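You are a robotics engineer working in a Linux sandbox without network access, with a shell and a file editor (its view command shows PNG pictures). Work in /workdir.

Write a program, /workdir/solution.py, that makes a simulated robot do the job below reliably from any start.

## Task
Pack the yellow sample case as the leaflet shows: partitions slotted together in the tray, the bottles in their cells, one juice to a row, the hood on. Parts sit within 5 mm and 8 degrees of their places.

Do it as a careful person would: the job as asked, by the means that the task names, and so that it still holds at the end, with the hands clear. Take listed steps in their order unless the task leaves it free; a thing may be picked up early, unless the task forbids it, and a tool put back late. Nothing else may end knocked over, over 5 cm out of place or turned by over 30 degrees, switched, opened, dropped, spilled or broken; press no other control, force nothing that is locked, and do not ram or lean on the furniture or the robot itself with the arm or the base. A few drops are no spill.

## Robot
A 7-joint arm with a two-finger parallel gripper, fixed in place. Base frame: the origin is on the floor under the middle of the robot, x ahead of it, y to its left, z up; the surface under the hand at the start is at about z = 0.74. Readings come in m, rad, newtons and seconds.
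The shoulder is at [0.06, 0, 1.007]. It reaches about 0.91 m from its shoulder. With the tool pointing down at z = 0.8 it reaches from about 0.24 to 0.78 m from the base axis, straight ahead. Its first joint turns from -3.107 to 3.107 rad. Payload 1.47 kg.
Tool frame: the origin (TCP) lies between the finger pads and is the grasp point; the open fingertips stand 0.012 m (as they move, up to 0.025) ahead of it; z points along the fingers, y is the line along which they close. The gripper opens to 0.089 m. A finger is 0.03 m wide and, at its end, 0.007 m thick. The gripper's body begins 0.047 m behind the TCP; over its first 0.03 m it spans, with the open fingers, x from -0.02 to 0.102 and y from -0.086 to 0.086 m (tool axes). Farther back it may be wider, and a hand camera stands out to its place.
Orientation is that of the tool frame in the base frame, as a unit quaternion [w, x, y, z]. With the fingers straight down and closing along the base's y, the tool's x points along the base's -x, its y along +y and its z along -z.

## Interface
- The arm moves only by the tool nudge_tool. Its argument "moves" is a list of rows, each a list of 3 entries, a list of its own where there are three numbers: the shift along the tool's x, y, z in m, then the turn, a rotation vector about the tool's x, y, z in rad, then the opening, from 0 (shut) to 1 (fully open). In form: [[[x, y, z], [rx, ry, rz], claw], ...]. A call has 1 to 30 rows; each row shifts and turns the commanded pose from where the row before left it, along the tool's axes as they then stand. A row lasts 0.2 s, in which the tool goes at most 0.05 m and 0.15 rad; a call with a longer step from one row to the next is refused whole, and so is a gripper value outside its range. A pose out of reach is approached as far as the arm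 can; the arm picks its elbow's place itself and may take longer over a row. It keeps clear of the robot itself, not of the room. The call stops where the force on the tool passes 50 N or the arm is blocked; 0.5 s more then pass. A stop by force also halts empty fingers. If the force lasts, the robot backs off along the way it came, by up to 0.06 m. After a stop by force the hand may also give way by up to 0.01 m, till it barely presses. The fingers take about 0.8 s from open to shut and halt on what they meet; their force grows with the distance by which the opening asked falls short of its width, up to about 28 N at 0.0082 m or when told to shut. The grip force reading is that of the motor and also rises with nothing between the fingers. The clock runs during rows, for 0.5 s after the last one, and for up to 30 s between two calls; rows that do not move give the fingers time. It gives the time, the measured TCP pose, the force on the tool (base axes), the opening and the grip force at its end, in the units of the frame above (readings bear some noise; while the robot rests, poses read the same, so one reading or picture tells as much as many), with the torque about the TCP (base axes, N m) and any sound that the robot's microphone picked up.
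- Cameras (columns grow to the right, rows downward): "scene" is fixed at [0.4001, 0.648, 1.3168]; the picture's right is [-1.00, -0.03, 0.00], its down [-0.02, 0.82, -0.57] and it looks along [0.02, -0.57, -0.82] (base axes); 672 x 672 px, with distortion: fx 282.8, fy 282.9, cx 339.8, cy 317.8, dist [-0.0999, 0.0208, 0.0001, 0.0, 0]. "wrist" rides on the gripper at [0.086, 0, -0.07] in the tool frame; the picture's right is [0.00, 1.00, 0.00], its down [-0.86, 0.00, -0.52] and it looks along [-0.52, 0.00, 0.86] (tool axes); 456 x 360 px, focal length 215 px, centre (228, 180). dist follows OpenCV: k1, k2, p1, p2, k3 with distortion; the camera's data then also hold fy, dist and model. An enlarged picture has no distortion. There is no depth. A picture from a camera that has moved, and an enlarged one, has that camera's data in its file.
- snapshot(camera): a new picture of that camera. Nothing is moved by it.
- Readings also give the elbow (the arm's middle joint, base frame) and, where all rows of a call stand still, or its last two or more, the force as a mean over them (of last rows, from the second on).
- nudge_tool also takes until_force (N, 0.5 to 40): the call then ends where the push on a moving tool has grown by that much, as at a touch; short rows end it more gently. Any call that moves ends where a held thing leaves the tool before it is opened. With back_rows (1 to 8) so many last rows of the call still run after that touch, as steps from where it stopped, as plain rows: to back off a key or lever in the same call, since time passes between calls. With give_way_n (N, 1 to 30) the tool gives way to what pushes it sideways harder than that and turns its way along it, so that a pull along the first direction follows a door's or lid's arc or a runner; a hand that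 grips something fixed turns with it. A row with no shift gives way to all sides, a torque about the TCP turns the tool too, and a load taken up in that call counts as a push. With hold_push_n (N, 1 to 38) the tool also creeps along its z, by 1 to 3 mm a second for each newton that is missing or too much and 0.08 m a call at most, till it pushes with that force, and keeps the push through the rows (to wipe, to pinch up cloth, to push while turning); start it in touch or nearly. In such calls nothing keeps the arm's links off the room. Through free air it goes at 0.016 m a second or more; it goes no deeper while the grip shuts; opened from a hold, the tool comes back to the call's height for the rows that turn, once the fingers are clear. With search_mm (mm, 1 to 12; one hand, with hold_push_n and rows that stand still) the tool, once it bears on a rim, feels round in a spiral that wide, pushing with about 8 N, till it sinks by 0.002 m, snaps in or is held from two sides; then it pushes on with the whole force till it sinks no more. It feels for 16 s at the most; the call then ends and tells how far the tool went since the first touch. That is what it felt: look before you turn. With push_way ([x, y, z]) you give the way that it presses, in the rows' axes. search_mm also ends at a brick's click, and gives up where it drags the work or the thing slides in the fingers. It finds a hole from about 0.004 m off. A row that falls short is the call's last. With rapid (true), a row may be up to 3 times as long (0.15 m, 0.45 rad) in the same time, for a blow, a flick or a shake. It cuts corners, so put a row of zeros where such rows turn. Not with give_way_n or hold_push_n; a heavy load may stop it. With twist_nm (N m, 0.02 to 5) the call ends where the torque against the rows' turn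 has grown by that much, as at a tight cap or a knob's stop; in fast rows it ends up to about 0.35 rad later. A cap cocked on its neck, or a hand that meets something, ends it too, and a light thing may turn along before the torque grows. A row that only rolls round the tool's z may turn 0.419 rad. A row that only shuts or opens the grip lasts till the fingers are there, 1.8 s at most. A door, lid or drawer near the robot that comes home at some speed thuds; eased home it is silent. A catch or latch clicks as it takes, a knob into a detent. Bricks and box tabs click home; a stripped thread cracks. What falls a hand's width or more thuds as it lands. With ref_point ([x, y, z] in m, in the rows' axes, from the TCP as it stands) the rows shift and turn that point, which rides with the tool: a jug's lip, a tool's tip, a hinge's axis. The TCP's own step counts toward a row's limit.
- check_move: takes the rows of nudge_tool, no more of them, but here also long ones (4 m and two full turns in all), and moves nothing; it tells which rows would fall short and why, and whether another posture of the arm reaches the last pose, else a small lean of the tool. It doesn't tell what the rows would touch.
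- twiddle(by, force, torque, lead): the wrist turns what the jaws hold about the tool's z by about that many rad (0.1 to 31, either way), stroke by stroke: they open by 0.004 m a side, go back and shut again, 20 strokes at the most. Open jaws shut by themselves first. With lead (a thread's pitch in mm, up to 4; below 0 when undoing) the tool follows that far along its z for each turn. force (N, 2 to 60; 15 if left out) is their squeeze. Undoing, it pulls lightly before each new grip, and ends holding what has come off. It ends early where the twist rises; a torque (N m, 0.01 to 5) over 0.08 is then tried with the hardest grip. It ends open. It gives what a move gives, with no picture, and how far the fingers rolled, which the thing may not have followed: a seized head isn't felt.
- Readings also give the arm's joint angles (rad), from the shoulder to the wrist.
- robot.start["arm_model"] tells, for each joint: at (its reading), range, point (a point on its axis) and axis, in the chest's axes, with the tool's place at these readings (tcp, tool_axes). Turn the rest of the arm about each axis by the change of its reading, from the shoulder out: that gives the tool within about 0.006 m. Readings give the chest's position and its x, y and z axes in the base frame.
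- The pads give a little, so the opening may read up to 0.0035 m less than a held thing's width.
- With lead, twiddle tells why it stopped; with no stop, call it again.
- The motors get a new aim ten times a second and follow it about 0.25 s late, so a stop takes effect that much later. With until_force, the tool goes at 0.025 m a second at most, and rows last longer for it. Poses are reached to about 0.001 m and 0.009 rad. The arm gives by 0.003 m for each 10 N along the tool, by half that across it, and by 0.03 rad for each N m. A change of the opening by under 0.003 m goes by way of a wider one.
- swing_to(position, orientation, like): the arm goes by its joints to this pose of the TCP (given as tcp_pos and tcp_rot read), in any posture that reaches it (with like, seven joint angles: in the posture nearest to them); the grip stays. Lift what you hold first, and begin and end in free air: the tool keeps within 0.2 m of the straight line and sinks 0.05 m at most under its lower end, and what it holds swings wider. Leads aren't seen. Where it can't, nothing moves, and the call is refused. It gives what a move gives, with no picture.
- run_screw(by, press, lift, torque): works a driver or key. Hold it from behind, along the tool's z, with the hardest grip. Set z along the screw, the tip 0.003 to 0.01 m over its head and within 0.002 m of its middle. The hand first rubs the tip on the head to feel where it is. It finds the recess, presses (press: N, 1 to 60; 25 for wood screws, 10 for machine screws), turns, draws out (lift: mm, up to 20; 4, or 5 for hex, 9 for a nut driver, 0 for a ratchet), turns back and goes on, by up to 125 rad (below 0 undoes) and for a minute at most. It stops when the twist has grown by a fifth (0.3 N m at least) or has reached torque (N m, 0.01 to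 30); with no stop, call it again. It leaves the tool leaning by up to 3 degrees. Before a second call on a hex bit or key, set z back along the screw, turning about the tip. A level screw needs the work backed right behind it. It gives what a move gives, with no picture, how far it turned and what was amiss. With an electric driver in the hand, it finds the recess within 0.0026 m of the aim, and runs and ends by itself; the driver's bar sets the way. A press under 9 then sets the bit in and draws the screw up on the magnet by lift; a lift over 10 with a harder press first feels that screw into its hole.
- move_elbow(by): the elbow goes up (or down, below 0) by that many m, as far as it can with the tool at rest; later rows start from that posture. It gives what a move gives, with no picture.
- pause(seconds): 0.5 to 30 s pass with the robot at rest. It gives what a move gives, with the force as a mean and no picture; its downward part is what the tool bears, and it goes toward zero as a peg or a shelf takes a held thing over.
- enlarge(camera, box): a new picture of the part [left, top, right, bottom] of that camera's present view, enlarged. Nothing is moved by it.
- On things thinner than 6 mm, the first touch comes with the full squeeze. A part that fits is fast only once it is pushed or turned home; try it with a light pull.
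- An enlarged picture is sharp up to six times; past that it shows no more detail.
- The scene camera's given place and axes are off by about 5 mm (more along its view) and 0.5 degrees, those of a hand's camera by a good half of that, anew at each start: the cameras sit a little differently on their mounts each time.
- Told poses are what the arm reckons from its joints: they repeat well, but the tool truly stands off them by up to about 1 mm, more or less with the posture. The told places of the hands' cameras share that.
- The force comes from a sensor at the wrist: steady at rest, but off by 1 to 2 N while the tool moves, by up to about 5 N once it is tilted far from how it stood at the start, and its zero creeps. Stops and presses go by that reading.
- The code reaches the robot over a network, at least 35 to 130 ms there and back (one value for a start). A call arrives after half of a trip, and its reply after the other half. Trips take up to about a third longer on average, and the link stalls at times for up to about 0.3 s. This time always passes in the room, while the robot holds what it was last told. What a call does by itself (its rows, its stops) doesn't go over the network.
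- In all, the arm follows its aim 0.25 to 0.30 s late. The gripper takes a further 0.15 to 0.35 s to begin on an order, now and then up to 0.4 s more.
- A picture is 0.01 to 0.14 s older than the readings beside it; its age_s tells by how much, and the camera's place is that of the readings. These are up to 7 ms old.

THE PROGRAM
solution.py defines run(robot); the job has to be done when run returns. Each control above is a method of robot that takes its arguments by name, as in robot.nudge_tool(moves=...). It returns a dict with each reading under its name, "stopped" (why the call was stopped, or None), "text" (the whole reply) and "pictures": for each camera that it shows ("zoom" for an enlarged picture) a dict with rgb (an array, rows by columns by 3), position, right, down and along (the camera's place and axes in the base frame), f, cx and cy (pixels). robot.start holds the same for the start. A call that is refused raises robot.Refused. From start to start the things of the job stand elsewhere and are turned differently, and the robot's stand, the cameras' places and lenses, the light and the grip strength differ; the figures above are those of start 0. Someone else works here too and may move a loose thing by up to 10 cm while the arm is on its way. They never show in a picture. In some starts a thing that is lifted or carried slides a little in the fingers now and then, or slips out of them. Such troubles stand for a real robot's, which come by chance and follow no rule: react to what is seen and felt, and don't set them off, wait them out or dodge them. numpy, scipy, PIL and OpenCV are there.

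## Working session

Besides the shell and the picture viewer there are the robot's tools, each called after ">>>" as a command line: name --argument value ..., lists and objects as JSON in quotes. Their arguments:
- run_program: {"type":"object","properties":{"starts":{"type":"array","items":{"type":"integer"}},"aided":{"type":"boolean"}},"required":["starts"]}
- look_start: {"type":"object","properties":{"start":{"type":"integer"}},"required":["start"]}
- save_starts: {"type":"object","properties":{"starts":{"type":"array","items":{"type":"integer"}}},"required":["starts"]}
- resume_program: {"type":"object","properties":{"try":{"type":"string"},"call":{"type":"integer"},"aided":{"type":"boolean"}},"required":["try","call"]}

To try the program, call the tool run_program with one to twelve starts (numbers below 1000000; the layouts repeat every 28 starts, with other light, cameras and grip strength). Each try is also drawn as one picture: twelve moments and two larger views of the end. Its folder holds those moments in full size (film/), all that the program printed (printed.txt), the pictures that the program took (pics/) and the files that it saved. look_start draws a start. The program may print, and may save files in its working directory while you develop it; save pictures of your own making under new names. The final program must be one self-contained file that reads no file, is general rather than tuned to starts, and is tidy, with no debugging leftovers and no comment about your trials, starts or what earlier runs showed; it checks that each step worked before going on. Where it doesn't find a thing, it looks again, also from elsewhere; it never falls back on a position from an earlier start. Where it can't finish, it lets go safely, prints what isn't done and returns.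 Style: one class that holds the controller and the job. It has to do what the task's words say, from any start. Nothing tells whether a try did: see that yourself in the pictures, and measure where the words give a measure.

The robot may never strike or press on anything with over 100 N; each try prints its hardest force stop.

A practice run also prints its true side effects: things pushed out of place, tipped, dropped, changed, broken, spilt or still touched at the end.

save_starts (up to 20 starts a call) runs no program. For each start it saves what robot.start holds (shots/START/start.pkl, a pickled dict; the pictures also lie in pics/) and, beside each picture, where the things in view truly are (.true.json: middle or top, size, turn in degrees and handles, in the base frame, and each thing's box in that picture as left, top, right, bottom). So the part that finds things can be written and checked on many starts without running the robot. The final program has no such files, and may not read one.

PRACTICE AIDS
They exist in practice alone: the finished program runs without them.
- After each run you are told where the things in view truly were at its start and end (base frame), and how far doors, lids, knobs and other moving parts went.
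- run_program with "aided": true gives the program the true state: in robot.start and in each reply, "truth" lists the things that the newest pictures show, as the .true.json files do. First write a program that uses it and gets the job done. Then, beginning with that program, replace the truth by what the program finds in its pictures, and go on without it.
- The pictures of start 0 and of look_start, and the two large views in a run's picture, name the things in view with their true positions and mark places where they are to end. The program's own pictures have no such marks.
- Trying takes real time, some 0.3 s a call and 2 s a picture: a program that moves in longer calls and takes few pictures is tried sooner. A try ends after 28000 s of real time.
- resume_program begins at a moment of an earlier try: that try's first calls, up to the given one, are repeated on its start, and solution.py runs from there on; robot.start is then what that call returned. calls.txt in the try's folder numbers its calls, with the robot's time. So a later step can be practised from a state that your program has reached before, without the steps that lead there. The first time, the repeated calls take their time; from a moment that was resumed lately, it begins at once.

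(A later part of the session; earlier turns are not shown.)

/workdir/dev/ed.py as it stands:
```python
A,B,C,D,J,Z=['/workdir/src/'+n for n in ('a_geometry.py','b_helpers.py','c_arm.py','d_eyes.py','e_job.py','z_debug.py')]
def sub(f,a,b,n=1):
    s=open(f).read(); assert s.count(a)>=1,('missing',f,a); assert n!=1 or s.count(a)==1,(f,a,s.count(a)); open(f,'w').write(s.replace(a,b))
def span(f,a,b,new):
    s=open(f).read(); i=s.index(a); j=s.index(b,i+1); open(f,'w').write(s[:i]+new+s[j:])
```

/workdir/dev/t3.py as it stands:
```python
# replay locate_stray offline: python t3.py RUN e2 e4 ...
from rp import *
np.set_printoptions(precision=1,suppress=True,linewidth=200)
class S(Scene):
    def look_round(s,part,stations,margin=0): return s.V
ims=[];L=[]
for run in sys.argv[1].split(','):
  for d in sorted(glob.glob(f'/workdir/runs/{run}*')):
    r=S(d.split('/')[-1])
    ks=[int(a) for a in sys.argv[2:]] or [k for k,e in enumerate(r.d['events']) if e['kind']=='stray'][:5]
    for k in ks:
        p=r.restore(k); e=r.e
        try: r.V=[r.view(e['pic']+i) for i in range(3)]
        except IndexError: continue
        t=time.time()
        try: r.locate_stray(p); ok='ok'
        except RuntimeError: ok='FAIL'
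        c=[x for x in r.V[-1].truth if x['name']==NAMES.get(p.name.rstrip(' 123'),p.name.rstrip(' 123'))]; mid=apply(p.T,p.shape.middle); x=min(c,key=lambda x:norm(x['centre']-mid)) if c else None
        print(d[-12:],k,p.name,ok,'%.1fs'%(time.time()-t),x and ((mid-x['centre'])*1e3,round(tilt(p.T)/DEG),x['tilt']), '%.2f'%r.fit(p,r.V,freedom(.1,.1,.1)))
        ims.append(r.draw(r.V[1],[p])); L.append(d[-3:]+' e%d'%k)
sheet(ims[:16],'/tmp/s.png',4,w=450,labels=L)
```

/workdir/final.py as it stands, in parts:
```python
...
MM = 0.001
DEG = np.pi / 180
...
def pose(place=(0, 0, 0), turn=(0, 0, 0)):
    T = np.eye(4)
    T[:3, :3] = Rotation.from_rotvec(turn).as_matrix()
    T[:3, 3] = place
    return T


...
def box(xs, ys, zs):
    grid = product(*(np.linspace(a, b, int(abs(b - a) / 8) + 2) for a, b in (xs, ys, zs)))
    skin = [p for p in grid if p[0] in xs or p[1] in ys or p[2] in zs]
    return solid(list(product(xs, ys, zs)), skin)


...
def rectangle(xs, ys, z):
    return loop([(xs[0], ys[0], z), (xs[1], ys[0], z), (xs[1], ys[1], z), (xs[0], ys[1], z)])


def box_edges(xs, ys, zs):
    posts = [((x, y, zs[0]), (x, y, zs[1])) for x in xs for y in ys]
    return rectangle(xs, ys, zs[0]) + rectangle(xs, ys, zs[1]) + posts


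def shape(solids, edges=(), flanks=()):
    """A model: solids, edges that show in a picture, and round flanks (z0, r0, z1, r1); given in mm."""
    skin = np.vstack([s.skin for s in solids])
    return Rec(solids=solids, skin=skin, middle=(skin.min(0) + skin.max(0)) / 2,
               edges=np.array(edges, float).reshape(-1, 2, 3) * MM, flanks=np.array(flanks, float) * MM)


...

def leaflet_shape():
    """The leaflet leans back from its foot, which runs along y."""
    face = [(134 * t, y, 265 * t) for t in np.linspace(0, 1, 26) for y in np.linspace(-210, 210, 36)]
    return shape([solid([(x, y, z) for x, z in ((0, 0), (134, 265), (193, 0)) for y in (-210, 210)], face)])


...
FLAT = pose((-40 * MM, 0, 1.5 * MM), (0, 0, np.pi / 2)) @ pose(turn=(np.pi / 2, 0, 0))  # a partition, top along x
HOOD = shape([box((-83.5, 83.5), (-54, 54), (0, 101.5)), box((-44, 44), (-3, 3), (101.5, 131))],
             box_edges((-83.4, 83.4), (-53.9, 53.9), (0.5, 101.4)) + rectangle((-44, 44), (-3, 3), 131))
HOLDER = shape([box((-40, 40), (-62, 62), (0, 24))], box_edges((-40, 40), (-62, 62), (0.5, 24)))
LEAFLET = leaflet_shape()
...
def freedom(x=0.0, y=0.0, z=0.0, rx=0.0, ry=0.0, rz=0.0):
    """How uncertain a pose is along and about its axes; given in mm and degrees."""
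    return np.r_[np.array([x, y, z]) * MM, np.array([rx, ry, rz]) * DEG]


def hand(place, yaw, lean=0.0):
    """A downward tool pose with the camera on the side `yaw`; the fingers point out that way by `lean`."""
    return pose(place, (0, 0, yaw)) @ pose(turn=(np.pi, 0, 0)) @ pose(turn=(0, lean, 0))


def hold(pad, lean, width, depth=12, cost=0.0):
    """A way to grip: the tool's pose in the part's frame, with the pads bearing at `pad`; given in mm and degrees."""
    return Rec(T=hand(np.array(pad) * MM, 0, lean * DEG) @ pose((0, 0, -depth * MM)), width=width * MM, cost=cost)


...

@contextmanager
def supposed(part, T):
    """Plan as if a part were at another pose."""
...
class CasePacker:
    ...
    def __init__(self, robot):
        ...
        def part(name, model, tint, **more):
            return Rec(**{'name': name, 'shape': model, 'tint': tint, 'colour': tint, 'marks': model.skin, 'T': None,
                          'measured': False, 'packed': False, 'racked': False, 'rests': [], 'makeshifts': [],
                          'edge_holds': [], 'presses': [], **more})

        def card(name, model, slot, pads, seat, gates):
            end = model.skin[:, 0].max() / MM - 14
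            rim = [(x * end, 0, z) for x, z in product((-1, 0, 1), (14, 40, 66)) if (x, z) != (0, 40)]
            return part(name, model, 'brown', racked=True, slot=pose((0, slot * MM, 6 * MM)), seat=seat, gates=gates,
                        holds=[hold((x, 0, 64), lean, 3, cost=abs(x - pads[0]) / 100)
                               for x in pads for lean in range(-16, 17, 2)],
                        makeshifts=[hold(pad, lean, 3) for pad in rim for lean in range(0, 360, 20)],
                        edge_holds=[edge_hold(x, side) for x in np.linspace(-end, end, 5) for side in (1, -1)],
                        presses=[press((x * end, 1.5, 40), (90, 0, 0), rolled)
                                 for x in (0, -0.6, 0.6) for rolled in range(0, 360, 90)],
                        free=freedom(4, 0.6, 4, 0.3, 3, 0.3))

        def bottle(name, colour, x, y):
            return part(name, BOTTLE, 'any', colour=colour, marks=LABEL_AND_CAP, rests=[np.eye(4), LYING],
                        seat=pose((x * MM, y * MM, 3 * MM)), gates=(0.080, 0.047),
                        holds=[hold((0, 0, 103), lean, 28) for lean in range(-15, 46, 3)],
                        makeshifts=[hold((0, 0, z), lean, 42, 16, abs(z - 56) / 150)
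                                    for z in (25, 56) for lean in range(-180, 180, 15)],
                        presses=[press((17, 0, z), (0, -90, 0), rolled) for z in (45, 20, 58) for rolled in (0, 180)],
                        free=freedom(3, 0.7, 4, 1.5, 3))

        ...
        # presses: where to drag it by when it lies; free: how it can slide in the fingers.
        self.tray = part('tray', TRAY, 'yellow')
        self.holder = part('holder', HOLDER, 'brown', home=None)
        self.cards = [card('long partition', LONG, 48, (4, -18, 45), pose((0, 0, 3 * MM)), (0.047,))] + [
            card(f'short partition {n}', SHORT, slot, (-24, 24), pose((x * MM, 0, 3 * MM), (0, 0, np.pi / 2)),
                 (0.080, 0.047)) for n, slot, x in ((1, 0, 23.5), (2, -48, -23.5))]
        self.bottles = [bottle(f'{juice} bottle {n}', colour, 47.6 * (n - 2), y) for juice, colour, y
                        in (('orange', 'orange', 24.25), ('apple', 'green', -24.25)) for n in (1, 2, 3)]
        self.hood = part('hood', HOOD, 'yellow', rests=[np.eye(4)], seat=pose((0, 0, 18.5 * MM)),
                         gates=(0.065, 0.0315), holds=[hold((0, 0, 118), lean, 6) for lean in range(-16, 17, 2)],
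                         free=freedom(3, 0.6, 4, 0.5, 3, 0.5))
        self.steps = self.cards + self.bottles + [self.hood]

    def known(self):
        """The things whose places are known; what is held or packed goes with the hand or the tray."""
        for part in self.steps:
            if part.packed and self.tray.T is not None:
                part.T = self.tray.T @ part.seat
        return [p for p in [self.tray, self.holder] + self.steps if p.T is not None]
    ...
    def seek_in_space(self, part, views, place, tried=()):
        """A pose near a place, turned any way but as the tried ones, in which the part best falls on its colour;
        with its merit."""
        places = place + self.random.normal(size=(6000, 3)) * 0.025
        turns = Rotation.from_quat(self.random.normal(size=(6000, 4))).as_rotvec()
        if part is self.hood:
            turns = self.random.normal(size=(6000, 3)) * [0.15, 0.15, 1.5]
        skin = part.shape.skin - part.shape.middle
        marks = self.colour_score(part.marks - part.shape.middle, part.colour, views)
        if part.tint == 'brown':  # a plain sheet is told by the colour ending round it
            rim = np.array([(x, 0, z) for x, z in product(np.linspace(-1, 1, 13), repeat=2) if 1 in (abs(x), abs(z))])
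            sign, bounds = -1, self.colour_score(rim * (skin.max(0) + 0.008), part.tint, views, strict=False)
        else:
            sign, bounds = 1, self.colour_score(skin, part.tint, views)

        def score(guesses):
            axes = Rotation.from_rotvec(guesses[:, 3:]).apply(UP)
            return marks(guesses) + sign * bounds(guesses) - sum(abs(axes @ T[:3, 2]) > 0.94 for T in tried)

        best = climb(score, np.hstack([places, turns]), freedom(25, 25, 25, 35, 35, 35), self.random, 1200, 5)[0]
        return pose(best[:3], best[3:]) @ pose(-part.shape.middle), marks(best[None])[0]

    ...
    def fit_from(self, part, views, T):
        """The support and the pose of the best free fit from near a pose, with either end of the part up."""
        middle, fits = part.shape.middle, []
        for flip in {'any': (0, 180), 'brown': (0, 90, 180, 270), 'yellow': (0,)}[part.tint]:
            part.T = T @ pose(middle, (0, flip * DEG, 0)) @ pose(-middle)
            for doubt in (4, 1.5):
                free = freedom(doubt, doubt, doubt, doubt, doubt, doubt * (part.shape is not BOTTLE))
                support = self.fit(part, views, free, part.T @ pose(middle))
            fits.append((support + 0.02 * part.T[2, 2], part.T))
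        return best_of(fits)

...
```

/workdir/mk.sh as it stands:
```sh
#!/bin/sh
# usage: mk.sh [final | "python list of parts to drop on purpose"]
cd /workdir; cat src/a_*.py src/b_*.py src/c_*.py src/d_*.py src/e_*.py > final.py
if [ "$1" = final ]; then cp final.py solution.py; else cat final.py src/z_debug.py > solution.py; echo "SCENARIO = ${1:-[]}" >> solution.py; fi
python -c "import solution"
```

View /tmp/s.png

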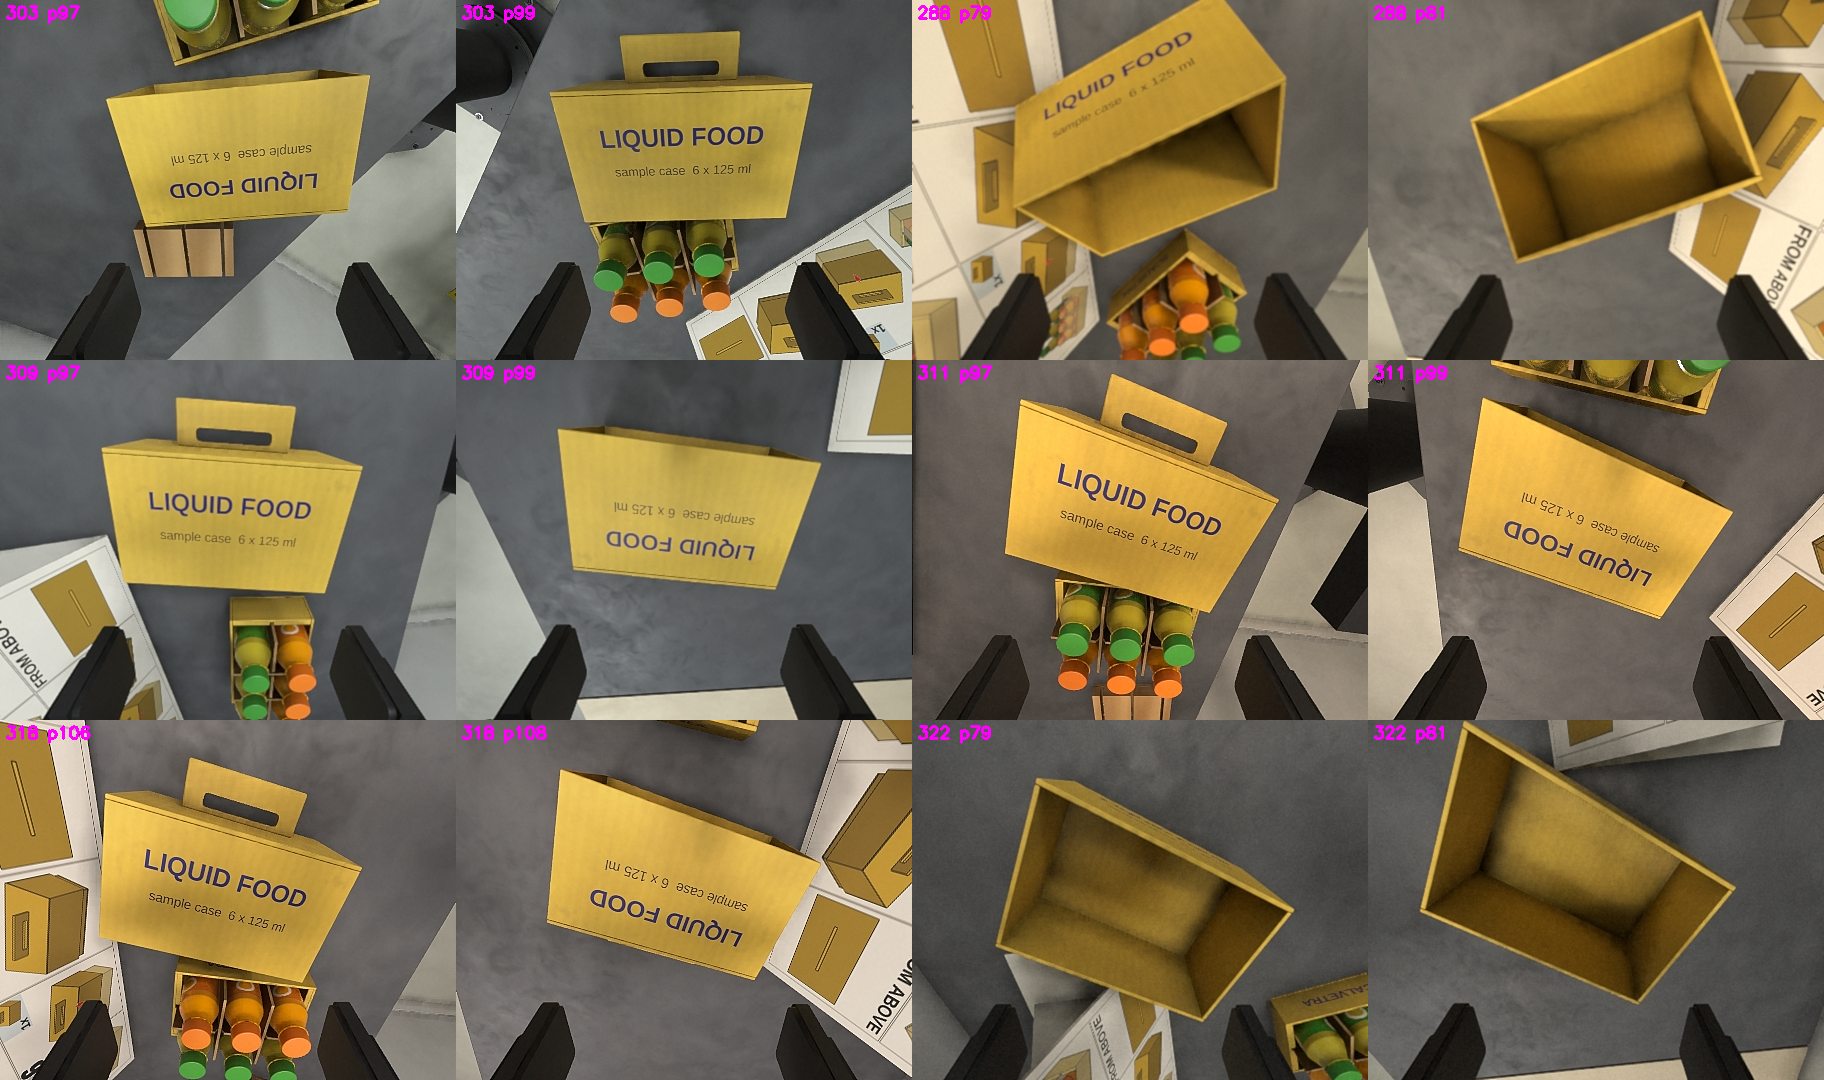

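```bash
cd /workdir && export OMP_NUM_THREADS=1 && cp -r src old/src_v2c && PYTHONPATH=dev python - <<'EOF'
from ed import *
sub(A, "def leaflet_shape():", '''def hood_shape():
    solids = [box((-83.5, 83.5), (-54, 54), (98.5, 101.5)), box((-44, 44), (-3, 3), (101.5, 131))]
    for s in (1, -1):
        solids += [box((-83.5, 83.5), (51 * s, 54 * s), (0, 101.5)), box((80.5 * s, 83.5 * s), (-54, 54), (0, 101.5))]
    handle = rectangle((-44, 44), (-3, 3), 131) + [((x, y, 101.5), (x, y, 131)) for x in (-44, 44) for y in (-3, 3)]
    mouth = rectangle((-80.5, 80.5), (-51, 51), 0.2)
    return shape(solids, box_edges((-83.4, 83.4), (-53.9, 53.9), (0.5, 101.4)) + handle + mouth)


def leaflet_shape():''')
span(A, "HOOD = shape(", "HOLDER = ", '''HOOD = hood_shape()
TOPPLED = pose((0, 51 * MM, 54 * MM), (np.pi / 2, 0, 0))  # the hood on a long side
''')
sub(B, '''    return Rec(T=hand(np.array(pad) * MM, 0, lean * DEG) @ pose((0, 0, -depth * MM)), width=width * MM, cost=cost)
''', '''    T = hand(np.array(pad) * MM, yaw * DEG, lean * DEG) @ pose((0, 0, -depth * MM))
    return Rec(T=T, width=width * MM, cost=cost)
''')
sub(B, "def hold(pad, lean, width, depth=12, cost=0.0):", "def hold(pad, lean, width, depth=12, cost=0.0, yaw=0):")
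sub(B, "@contextmanager\ndef supposed", '''def turned_about(point, turn):
    """A turn about a point; given in mm and degrees."""
    point = np.array(point) * MM
    return pose(point, np.array(turn) * DEG) @ pose(-point)


@contextmanager
def supposed''')
sub(C, "'edge_holds': [], 'presses': [], **more})", "'edge_holds': [], 'presses': [], 'tips': [], **more})")
sub(C, '''                        free=freedom(4, 0.6, 4, 0.3, 3, 0.3))''', '''                        tips=[Rec(angle=angle, axis=0, play=0.13 * np.sin(angle * DEG)) for angle in (12, 25)],
                        flips=[turned_about((0, 0, 40), (0, angle, 0)) for angle in (0, 90, 180, 270)],
                        free=freedom(4, 0.6, 4, 0.3, 3, 0.3))''')
sub(C, '''                        free=freedom(3, 0.7, 4, 1.5, 3))''', '''                        flips=[turned_about((0, 0, 56), (0, angle, 0)) for angle in (0, 180)],
                        free=freedom(3, 0.7, 4, 1.5, 3))''')
span(C, "        self.hood = part('hood'", "        self.steps = ", '''        self.hood = part(
            'hood', HOOD, 'yellow', rests=[np.eye(4), TOPPLED], seat=pose((0, 0, 18.5 * MM)), gates=(0.065, 0.0315),
            holds=[hold((0, 0, z), lean, 6, cost=(z - 118) / 20) for z in (118, 123) for lean in range(-16, 17, 2)],
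            makeshifts=[hold((0, 0, 121), lean, 6) for lean in range(-60, 61, 15)]
            + [hold((x, y, 12), lean, 3, yaw=90) for x, y in product((-82, 82), (-15, 0, 15))
               for lean in range(120, 241, 10)],
            tips=[Rec(angle=angle, axis=123, play=0.03 * np.sin(angle * DEG)) for angle in (20, 28)],
            flips=[turned_about((0, 0, 51), (angle, 0, 0)) for angle in (0, 90, 180, 270)],
            free=freedom(3, 0.6, 4, 0.5, 3, 0.5))
''')
sub(D, '''        if part is self.hood:
            turns = self.random.normal(size=(6000, 3)) * [0.15, 0.15, 1.5]
''', '')
sub(D, '''        for flip in {'any': (0, 180), 'brown': (0, 90, 180, 270), 'yellow': (0,)}[part.tint]:
            part.T = T @ pose(middle, (0, flip * DEG, 0)) @ pose(-middle)
''', '''        for flip in part.flips:
            part.T = T @ flip
''')
sub(D, "with either end of the part up.", "with any side of the part up.")
EOF
./mk.sh; cd dev; python t3.py 036_start303,036_start288,036_start309,036_start311,036_start318,036_start322,036_start314,036_start327
```

```text
036_start303 4 hood ok 8.7s (array([ 0.6, -0. ,  0.1]), 90, 90) 0.80
036_start288 2 hood ok 8.7s (array([0. , 0.8, 0.5]), 149, 148) 0.90
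036_start309 5 hood ok 15.8s (array([0.2, 0.9, 0.3]), 90, 90) 0.78
036_start311 4 hood ok 8.6s (array([-0.2,  0.1,  0.2]), 90, 90) 0.79
036_start318 5 hood ok 8.2s (array([0. , 0.2, 0.1]), 90, 90) 0.78
036_start322 2 hood ok 8.2s (array([-0.1, -0.5,  0.9]), 180, 180) 0.99
036_start314 2 orange bottle 3 ok 3.3s (array([-0.4,  0.4,  2.1]), 90, 90) 0.82
036_start327 2 long partition ok 7.7s (array([ 0.3, -0.1, -0.1]), 93, 93) 0.93
```

View /tmp/s.png

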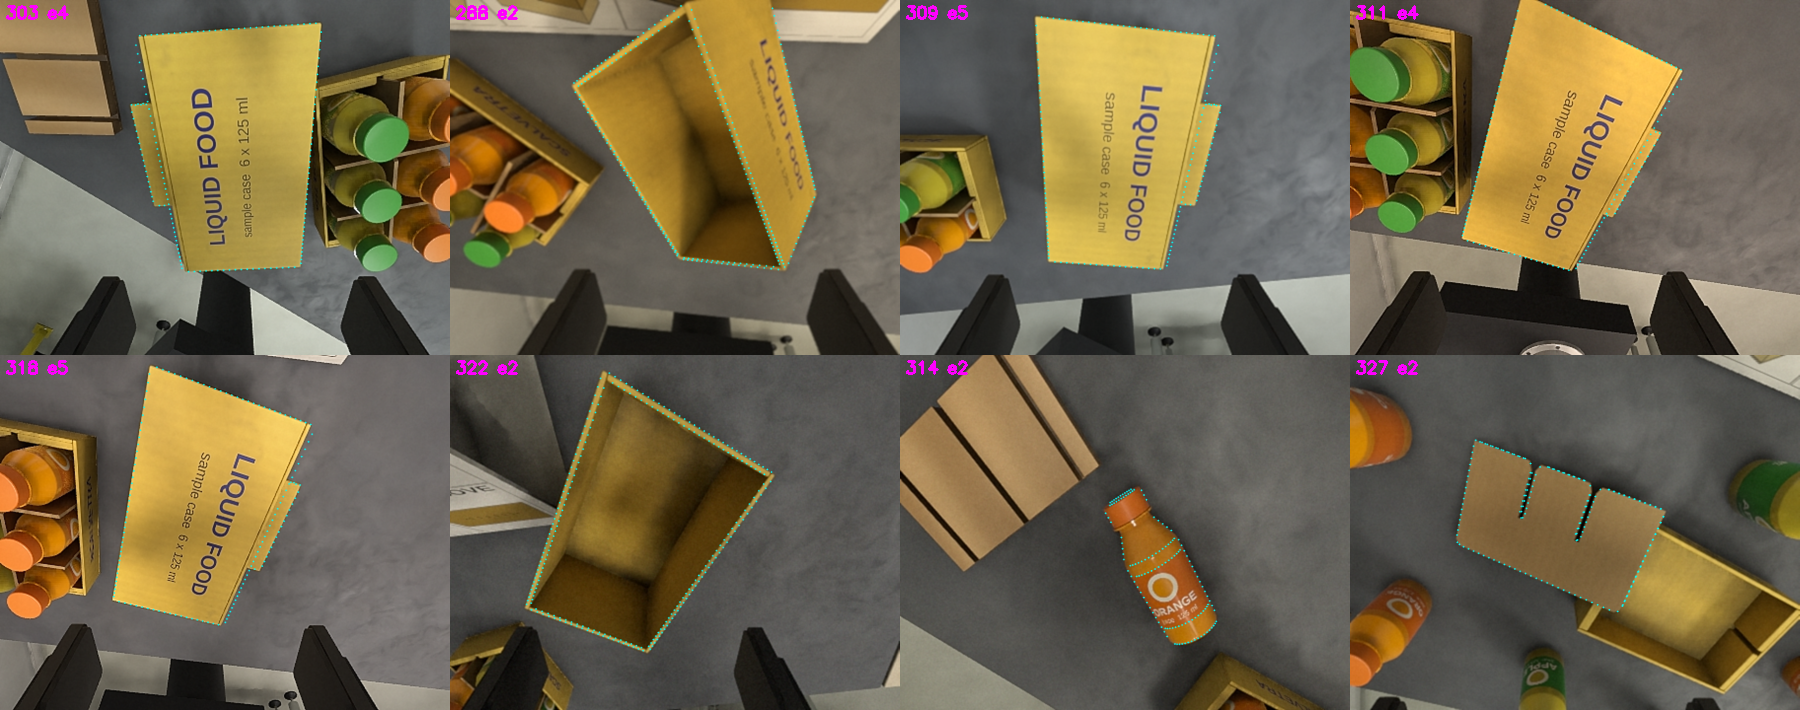

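```bash
cd /workdir && wc -l src/*.py && cat src/a_geometry.py
```

```text
  182 src/a_geometry.py
  164 src/b_helpers.py
  218 src/c_arm.py
  451 src/d_eyes.py
  469 src/e_job.py
   92 src/z_debug.py
 1576 total
"""Pack the sample case: partitions, two rows of bottles, hood.

The parts are found in pictures of the hand camera by fitting models of their shapes. Right before a part
goes in, it is measured in the fingers, in the same picture as the tray. Lengths are in metres unless a
name or a remark says mm; poses are 4 x 4 matrices in the base frame.
"""
from contextlib import ExitStack, contextmanager, suppress
from functools import lru_cache
from itertools import product
from types import SimpleNamespace as Rec

import cv2
import numpy as np
from scipy.ndimage import gaussian_filter1d
from scipy.spatial import ConvexHull, cKDTree
from scipy.spatial.transform import Rotation

MM = 0.001
DEG = np.pi / 180
UP = np.array([0.0, 0.0, 1.0])
SHOULDER = np.array([0.06, 0.0, 1.007])
TABLE = 0.74
PRESSING = 0.024  # the opening at which the fingertips sit astride a lying bottle
inv = np.linalg.inv
norm = np.linalg.norm


def unit(v):
    return v / norm(v, axis=-1, keepdims=True)


def pose(place=(0, 0, 0), turn=(0, 0, 0)):
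    T = np.eye(4)
    T[:3, :3] = Rotation.from_rotvec(turn).as_matrix()
    T[:3, 3] = place
    return T


def turn_of(T):
    return Rotation.from_matrix(T[:3, :3]).as_rotvec()


def apply(T, points):
    return points @ T[:3, :3].T + T[:3, 3]


def heading(T):
    return np.arctan2(T[1, 0], T[0, 0])


def tilt(T):
    return np.arccos(np.clip(T[2, 2], -1, 1))


def slant(tool):
    return np.pi - tilt(tool)


def raised(T, by):
    return pose(by * UP) @ T


def solid(corners, skin):
    """A convex body: its corners, the planes that bound it and points spread over its surface."""
    corners = np.array(corners, float) * MM
    planes = np.unique(ConvexHull(corners).equations.round(7), axis=0)
    return Rec(corners=corners, planes=planes, skin=np.array(skin, float) * MM)


def box(xs, ys, zs):
    grid = product(*(np.linspace(a, b, int(abs(b - a) / 8) + 2) for a, b in (xs, ys, zs)))
    skin = [p for p in grid if p[0] in xs or p[1] in ys or p[2] in zs]
    return solid(list(product(xs, ys, zs)), skin)


def circle(z, radius, count):
    return [(radius * np.cos(a), radius * np.sin(a), z) for a in np.arange(count) * 2 * np.pi / count]


def cone(z0, r0, z1, r1):
    levels = np.linspace((z0, r0), (z1, r1), int((z1 - z0) / 8) + 2)
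    return solid(circle(z0, r0, 24) + circle(z1, r1, 24), [p for z, r in levels for p in circle(z, r, 14)])


def loop(points):
    return list(zip(points, points[1:] + points[:1]))


def rectangle(xs, ys, z):
    return loop([(xs[0], ys[0], z), (xs[1], ys[0], z), (xs[1], ys[1], z), (xs[0], ys[1], z)])


def box_edges(xs, ys, zs):
    posts = [((x, y, zs[0]), (x, y, zs[1])) for x in xs for y in ys]
    return rectangle(xs, ys, zs[0]) + rectangle(xs, ys, zs[1]) + posts


def shape(solids, edges=(), flanks=()):
    """A model: solids, edges that show in a picture, and round flanks (z0, r0, z1, r1); given in mm."""
    skin = np.vstack([s.skin for s in solids])
    return Rec(solids=solids, skin=skin, middle=(skin.min(0) + skin.max(0)) / 2,
               edges=np.array(edges, float).reshape(-1, 2, 3) * MM, flanks=np.array(flanks, float) * MM)


def card_shape(profile, spans):
    """A partition, 3 mm thick, from its outline (x, z) and the boxes (xs, zs) that fill it."""
    edges = [e for y in (-1.5, 1.5) for e in loop([(x, y, z) for x, z in profile])]
    edges += [((x, -1.5, z), (x, 1.5, z)) for x, z in profile]
    return shape([box(xs, (-1.5, 1.5), zs) for xs, zs in spans], edges)


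def mirrored(half):
    return half + [(-x, z) for x, z in reversed(half)]


def tray_shape():
    solids = [box((-79, 79), (-50, 50), (0, 3))]
    edges = box_edges((-78.9, 78.9), (-49.9, 49.9), (0.5, 49.9))
    rim = []
    for s in (1, -1):
        solids += [box((-79, 79), (47 * s, 50 * s), (0, 50)), box((76 * s, 79 * s), (-47, 47), (0, 50))]
        solids += [box((70.5 * s, 76 * s), ys, (0, 50)) for ys in ((-47, -2.2), (2.2, 47))]
        half = [(70.3, -46.6), (70.3, -2.2), (75.8, -2.2), (75.8, 2.2), (70.3, 2.2), (70.3, 46.6)]
        rim += [(x * s, y * s, 49.9) for x, y in half]
    return shape(solids, edges + loop(rim))


def bottle_shape():
    flanks = [(3, 21, 72.5, 21), (72.5, 21, 93, 11.5), (98.5, 14, 111.7, 14)]
    rings = [(2.5, 20.7), (18, 21), (63.8, 21), (72.5, 21), (111.7, 13.8)]
    return shape([cone(0, 21, 72.5, 21), cone(72.5, 21, 95, 11), cone(95, 14, 112, 14)],
                 [e for z, r in rings for e in loop(circle(z, r, 48))], flanks)


def hood_shape():
    solids = [box((-83.5, 83.5), (-54, 54), (98.5, 101.5)), box((-44, 44), (-3, 3), (101.5, 131))]
    for s in (1, -1):
        solids += [box((-83.5, 83.5), (51 * s, 54 * s), (0, 101.5)), box((80.5 * s, 83.5 * s), (-54, 54), (0, 101.5))]
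    handle = rectangle((-44, 44), (-3, 3), 131) + [((x, y, 101.5), (x, y, 131)) for x in (-44, 44) for y in (-3, 3)]
    mouth = rectangle((-80.5, 80.5), (-51, 51), 0.2)
    return shape(solids, box_edges((-83.4, 83.4), (-53.9, 53.9), (0.5, 101.4)) + handle + mouth)


def leaflet_shape():
    """The leaflet leans back from its foot, which runs along y."""
    face = [(134 * t, y, 265 * t) for t in np.linspace(0, 1, 26) for y in np.linspace(-210, 210, 36)]
    return shape([solid([(x, y, z) for x, z in ((0, 0), (134, 265), (193, 0)) for y in (-210, 210)], face)])


def fingertips(opening):
    """How far the fingertips stand ahead of the tool's origin."""
    return 0.0255 - 0.013 * (opening / 0.089) ** 2


@lru_cache
def hand_shape(opening):
    """Palm, knuckles and fingers in the tool frame, a little larger than they are."""
    gap, tip = opening / MM / 2, fingertips(opening) / MM
    solids = [box((-22, 30), (-60, 60), (-110, -47))]
    for s in (1, -1):
        solids += [box((-16, 16), (gap * s, (gap + 8) * s), (0, tip)),
                   box((-17, 17), (gap * s, (gap + 16) * s), (-30, 0)),
                   box((-20, 20), (gap * s, (gap + 44) * s), (-80, -30))]
    return shape(solids)


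# Each model stands on its origin, with x along its length.
TRAY = tray_shape()
BOTTLE = bottle_shape()
LABEL_AND_CAP = np.array([p for z in (20, 30, 40, 50, 60, 101, 106, 110) for p in circle(z, 15 - z / 20, 9)]) * MM
LYING = pose((-56 * MM, 0, 21 * MM), (0, np.pi / 2, 0))  # a bottle on its side, cap along x
LONG = card_shape(
    mirrored([(71.6, 0), (74.6, 3), (74.6, 80), (29, 80), (25.7, 76.5), (25.7, 40), (21.3, 40), (21.3, 76.5), (18, 80)]),
    [((-74.6, 74.6), (0, 40)), ((-74.6, -25.7), (40, 80)), ((-21.3, 21.3), (40, 80)), ((25.7, 74.6), (40, 80))])
SHORT = card_shape(mirrored([(2.2, 40), (2.2, 3.5), (5.5, 0), (45.8, 0), (45.8, 80)]),
                   [((-45.8, 45.8), (40, 80)), ((-45.8, -2.2), (0, 40)), ((2.2, 45.8), (0, 40))])
FLAT = pose((-40 * MM, 0, 1.5 * MM), (0, 0, np.pi / 2)) @ pose(turn=(np.pi / 2, 0, 0))  # a partition, top along x
HOOD = hood_shape()
TOPPLED = pose((0, 51 * MM, 54 * MM), (np.pi / 2, 0, 0))  # the hood on a long side
HOLDER = shape([box((-40, 40), (-62, 62), (0, 24))], box_edges((-40, 40), (-62, 62), (0.5, 24)))
LEAFLET = leaflet_shape()
WRIST = shape([box((20, 104), (-40, 40), (-110, -47)), box((-48, 48), (-55, 55), (-300, -77))])  # with the camera
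```

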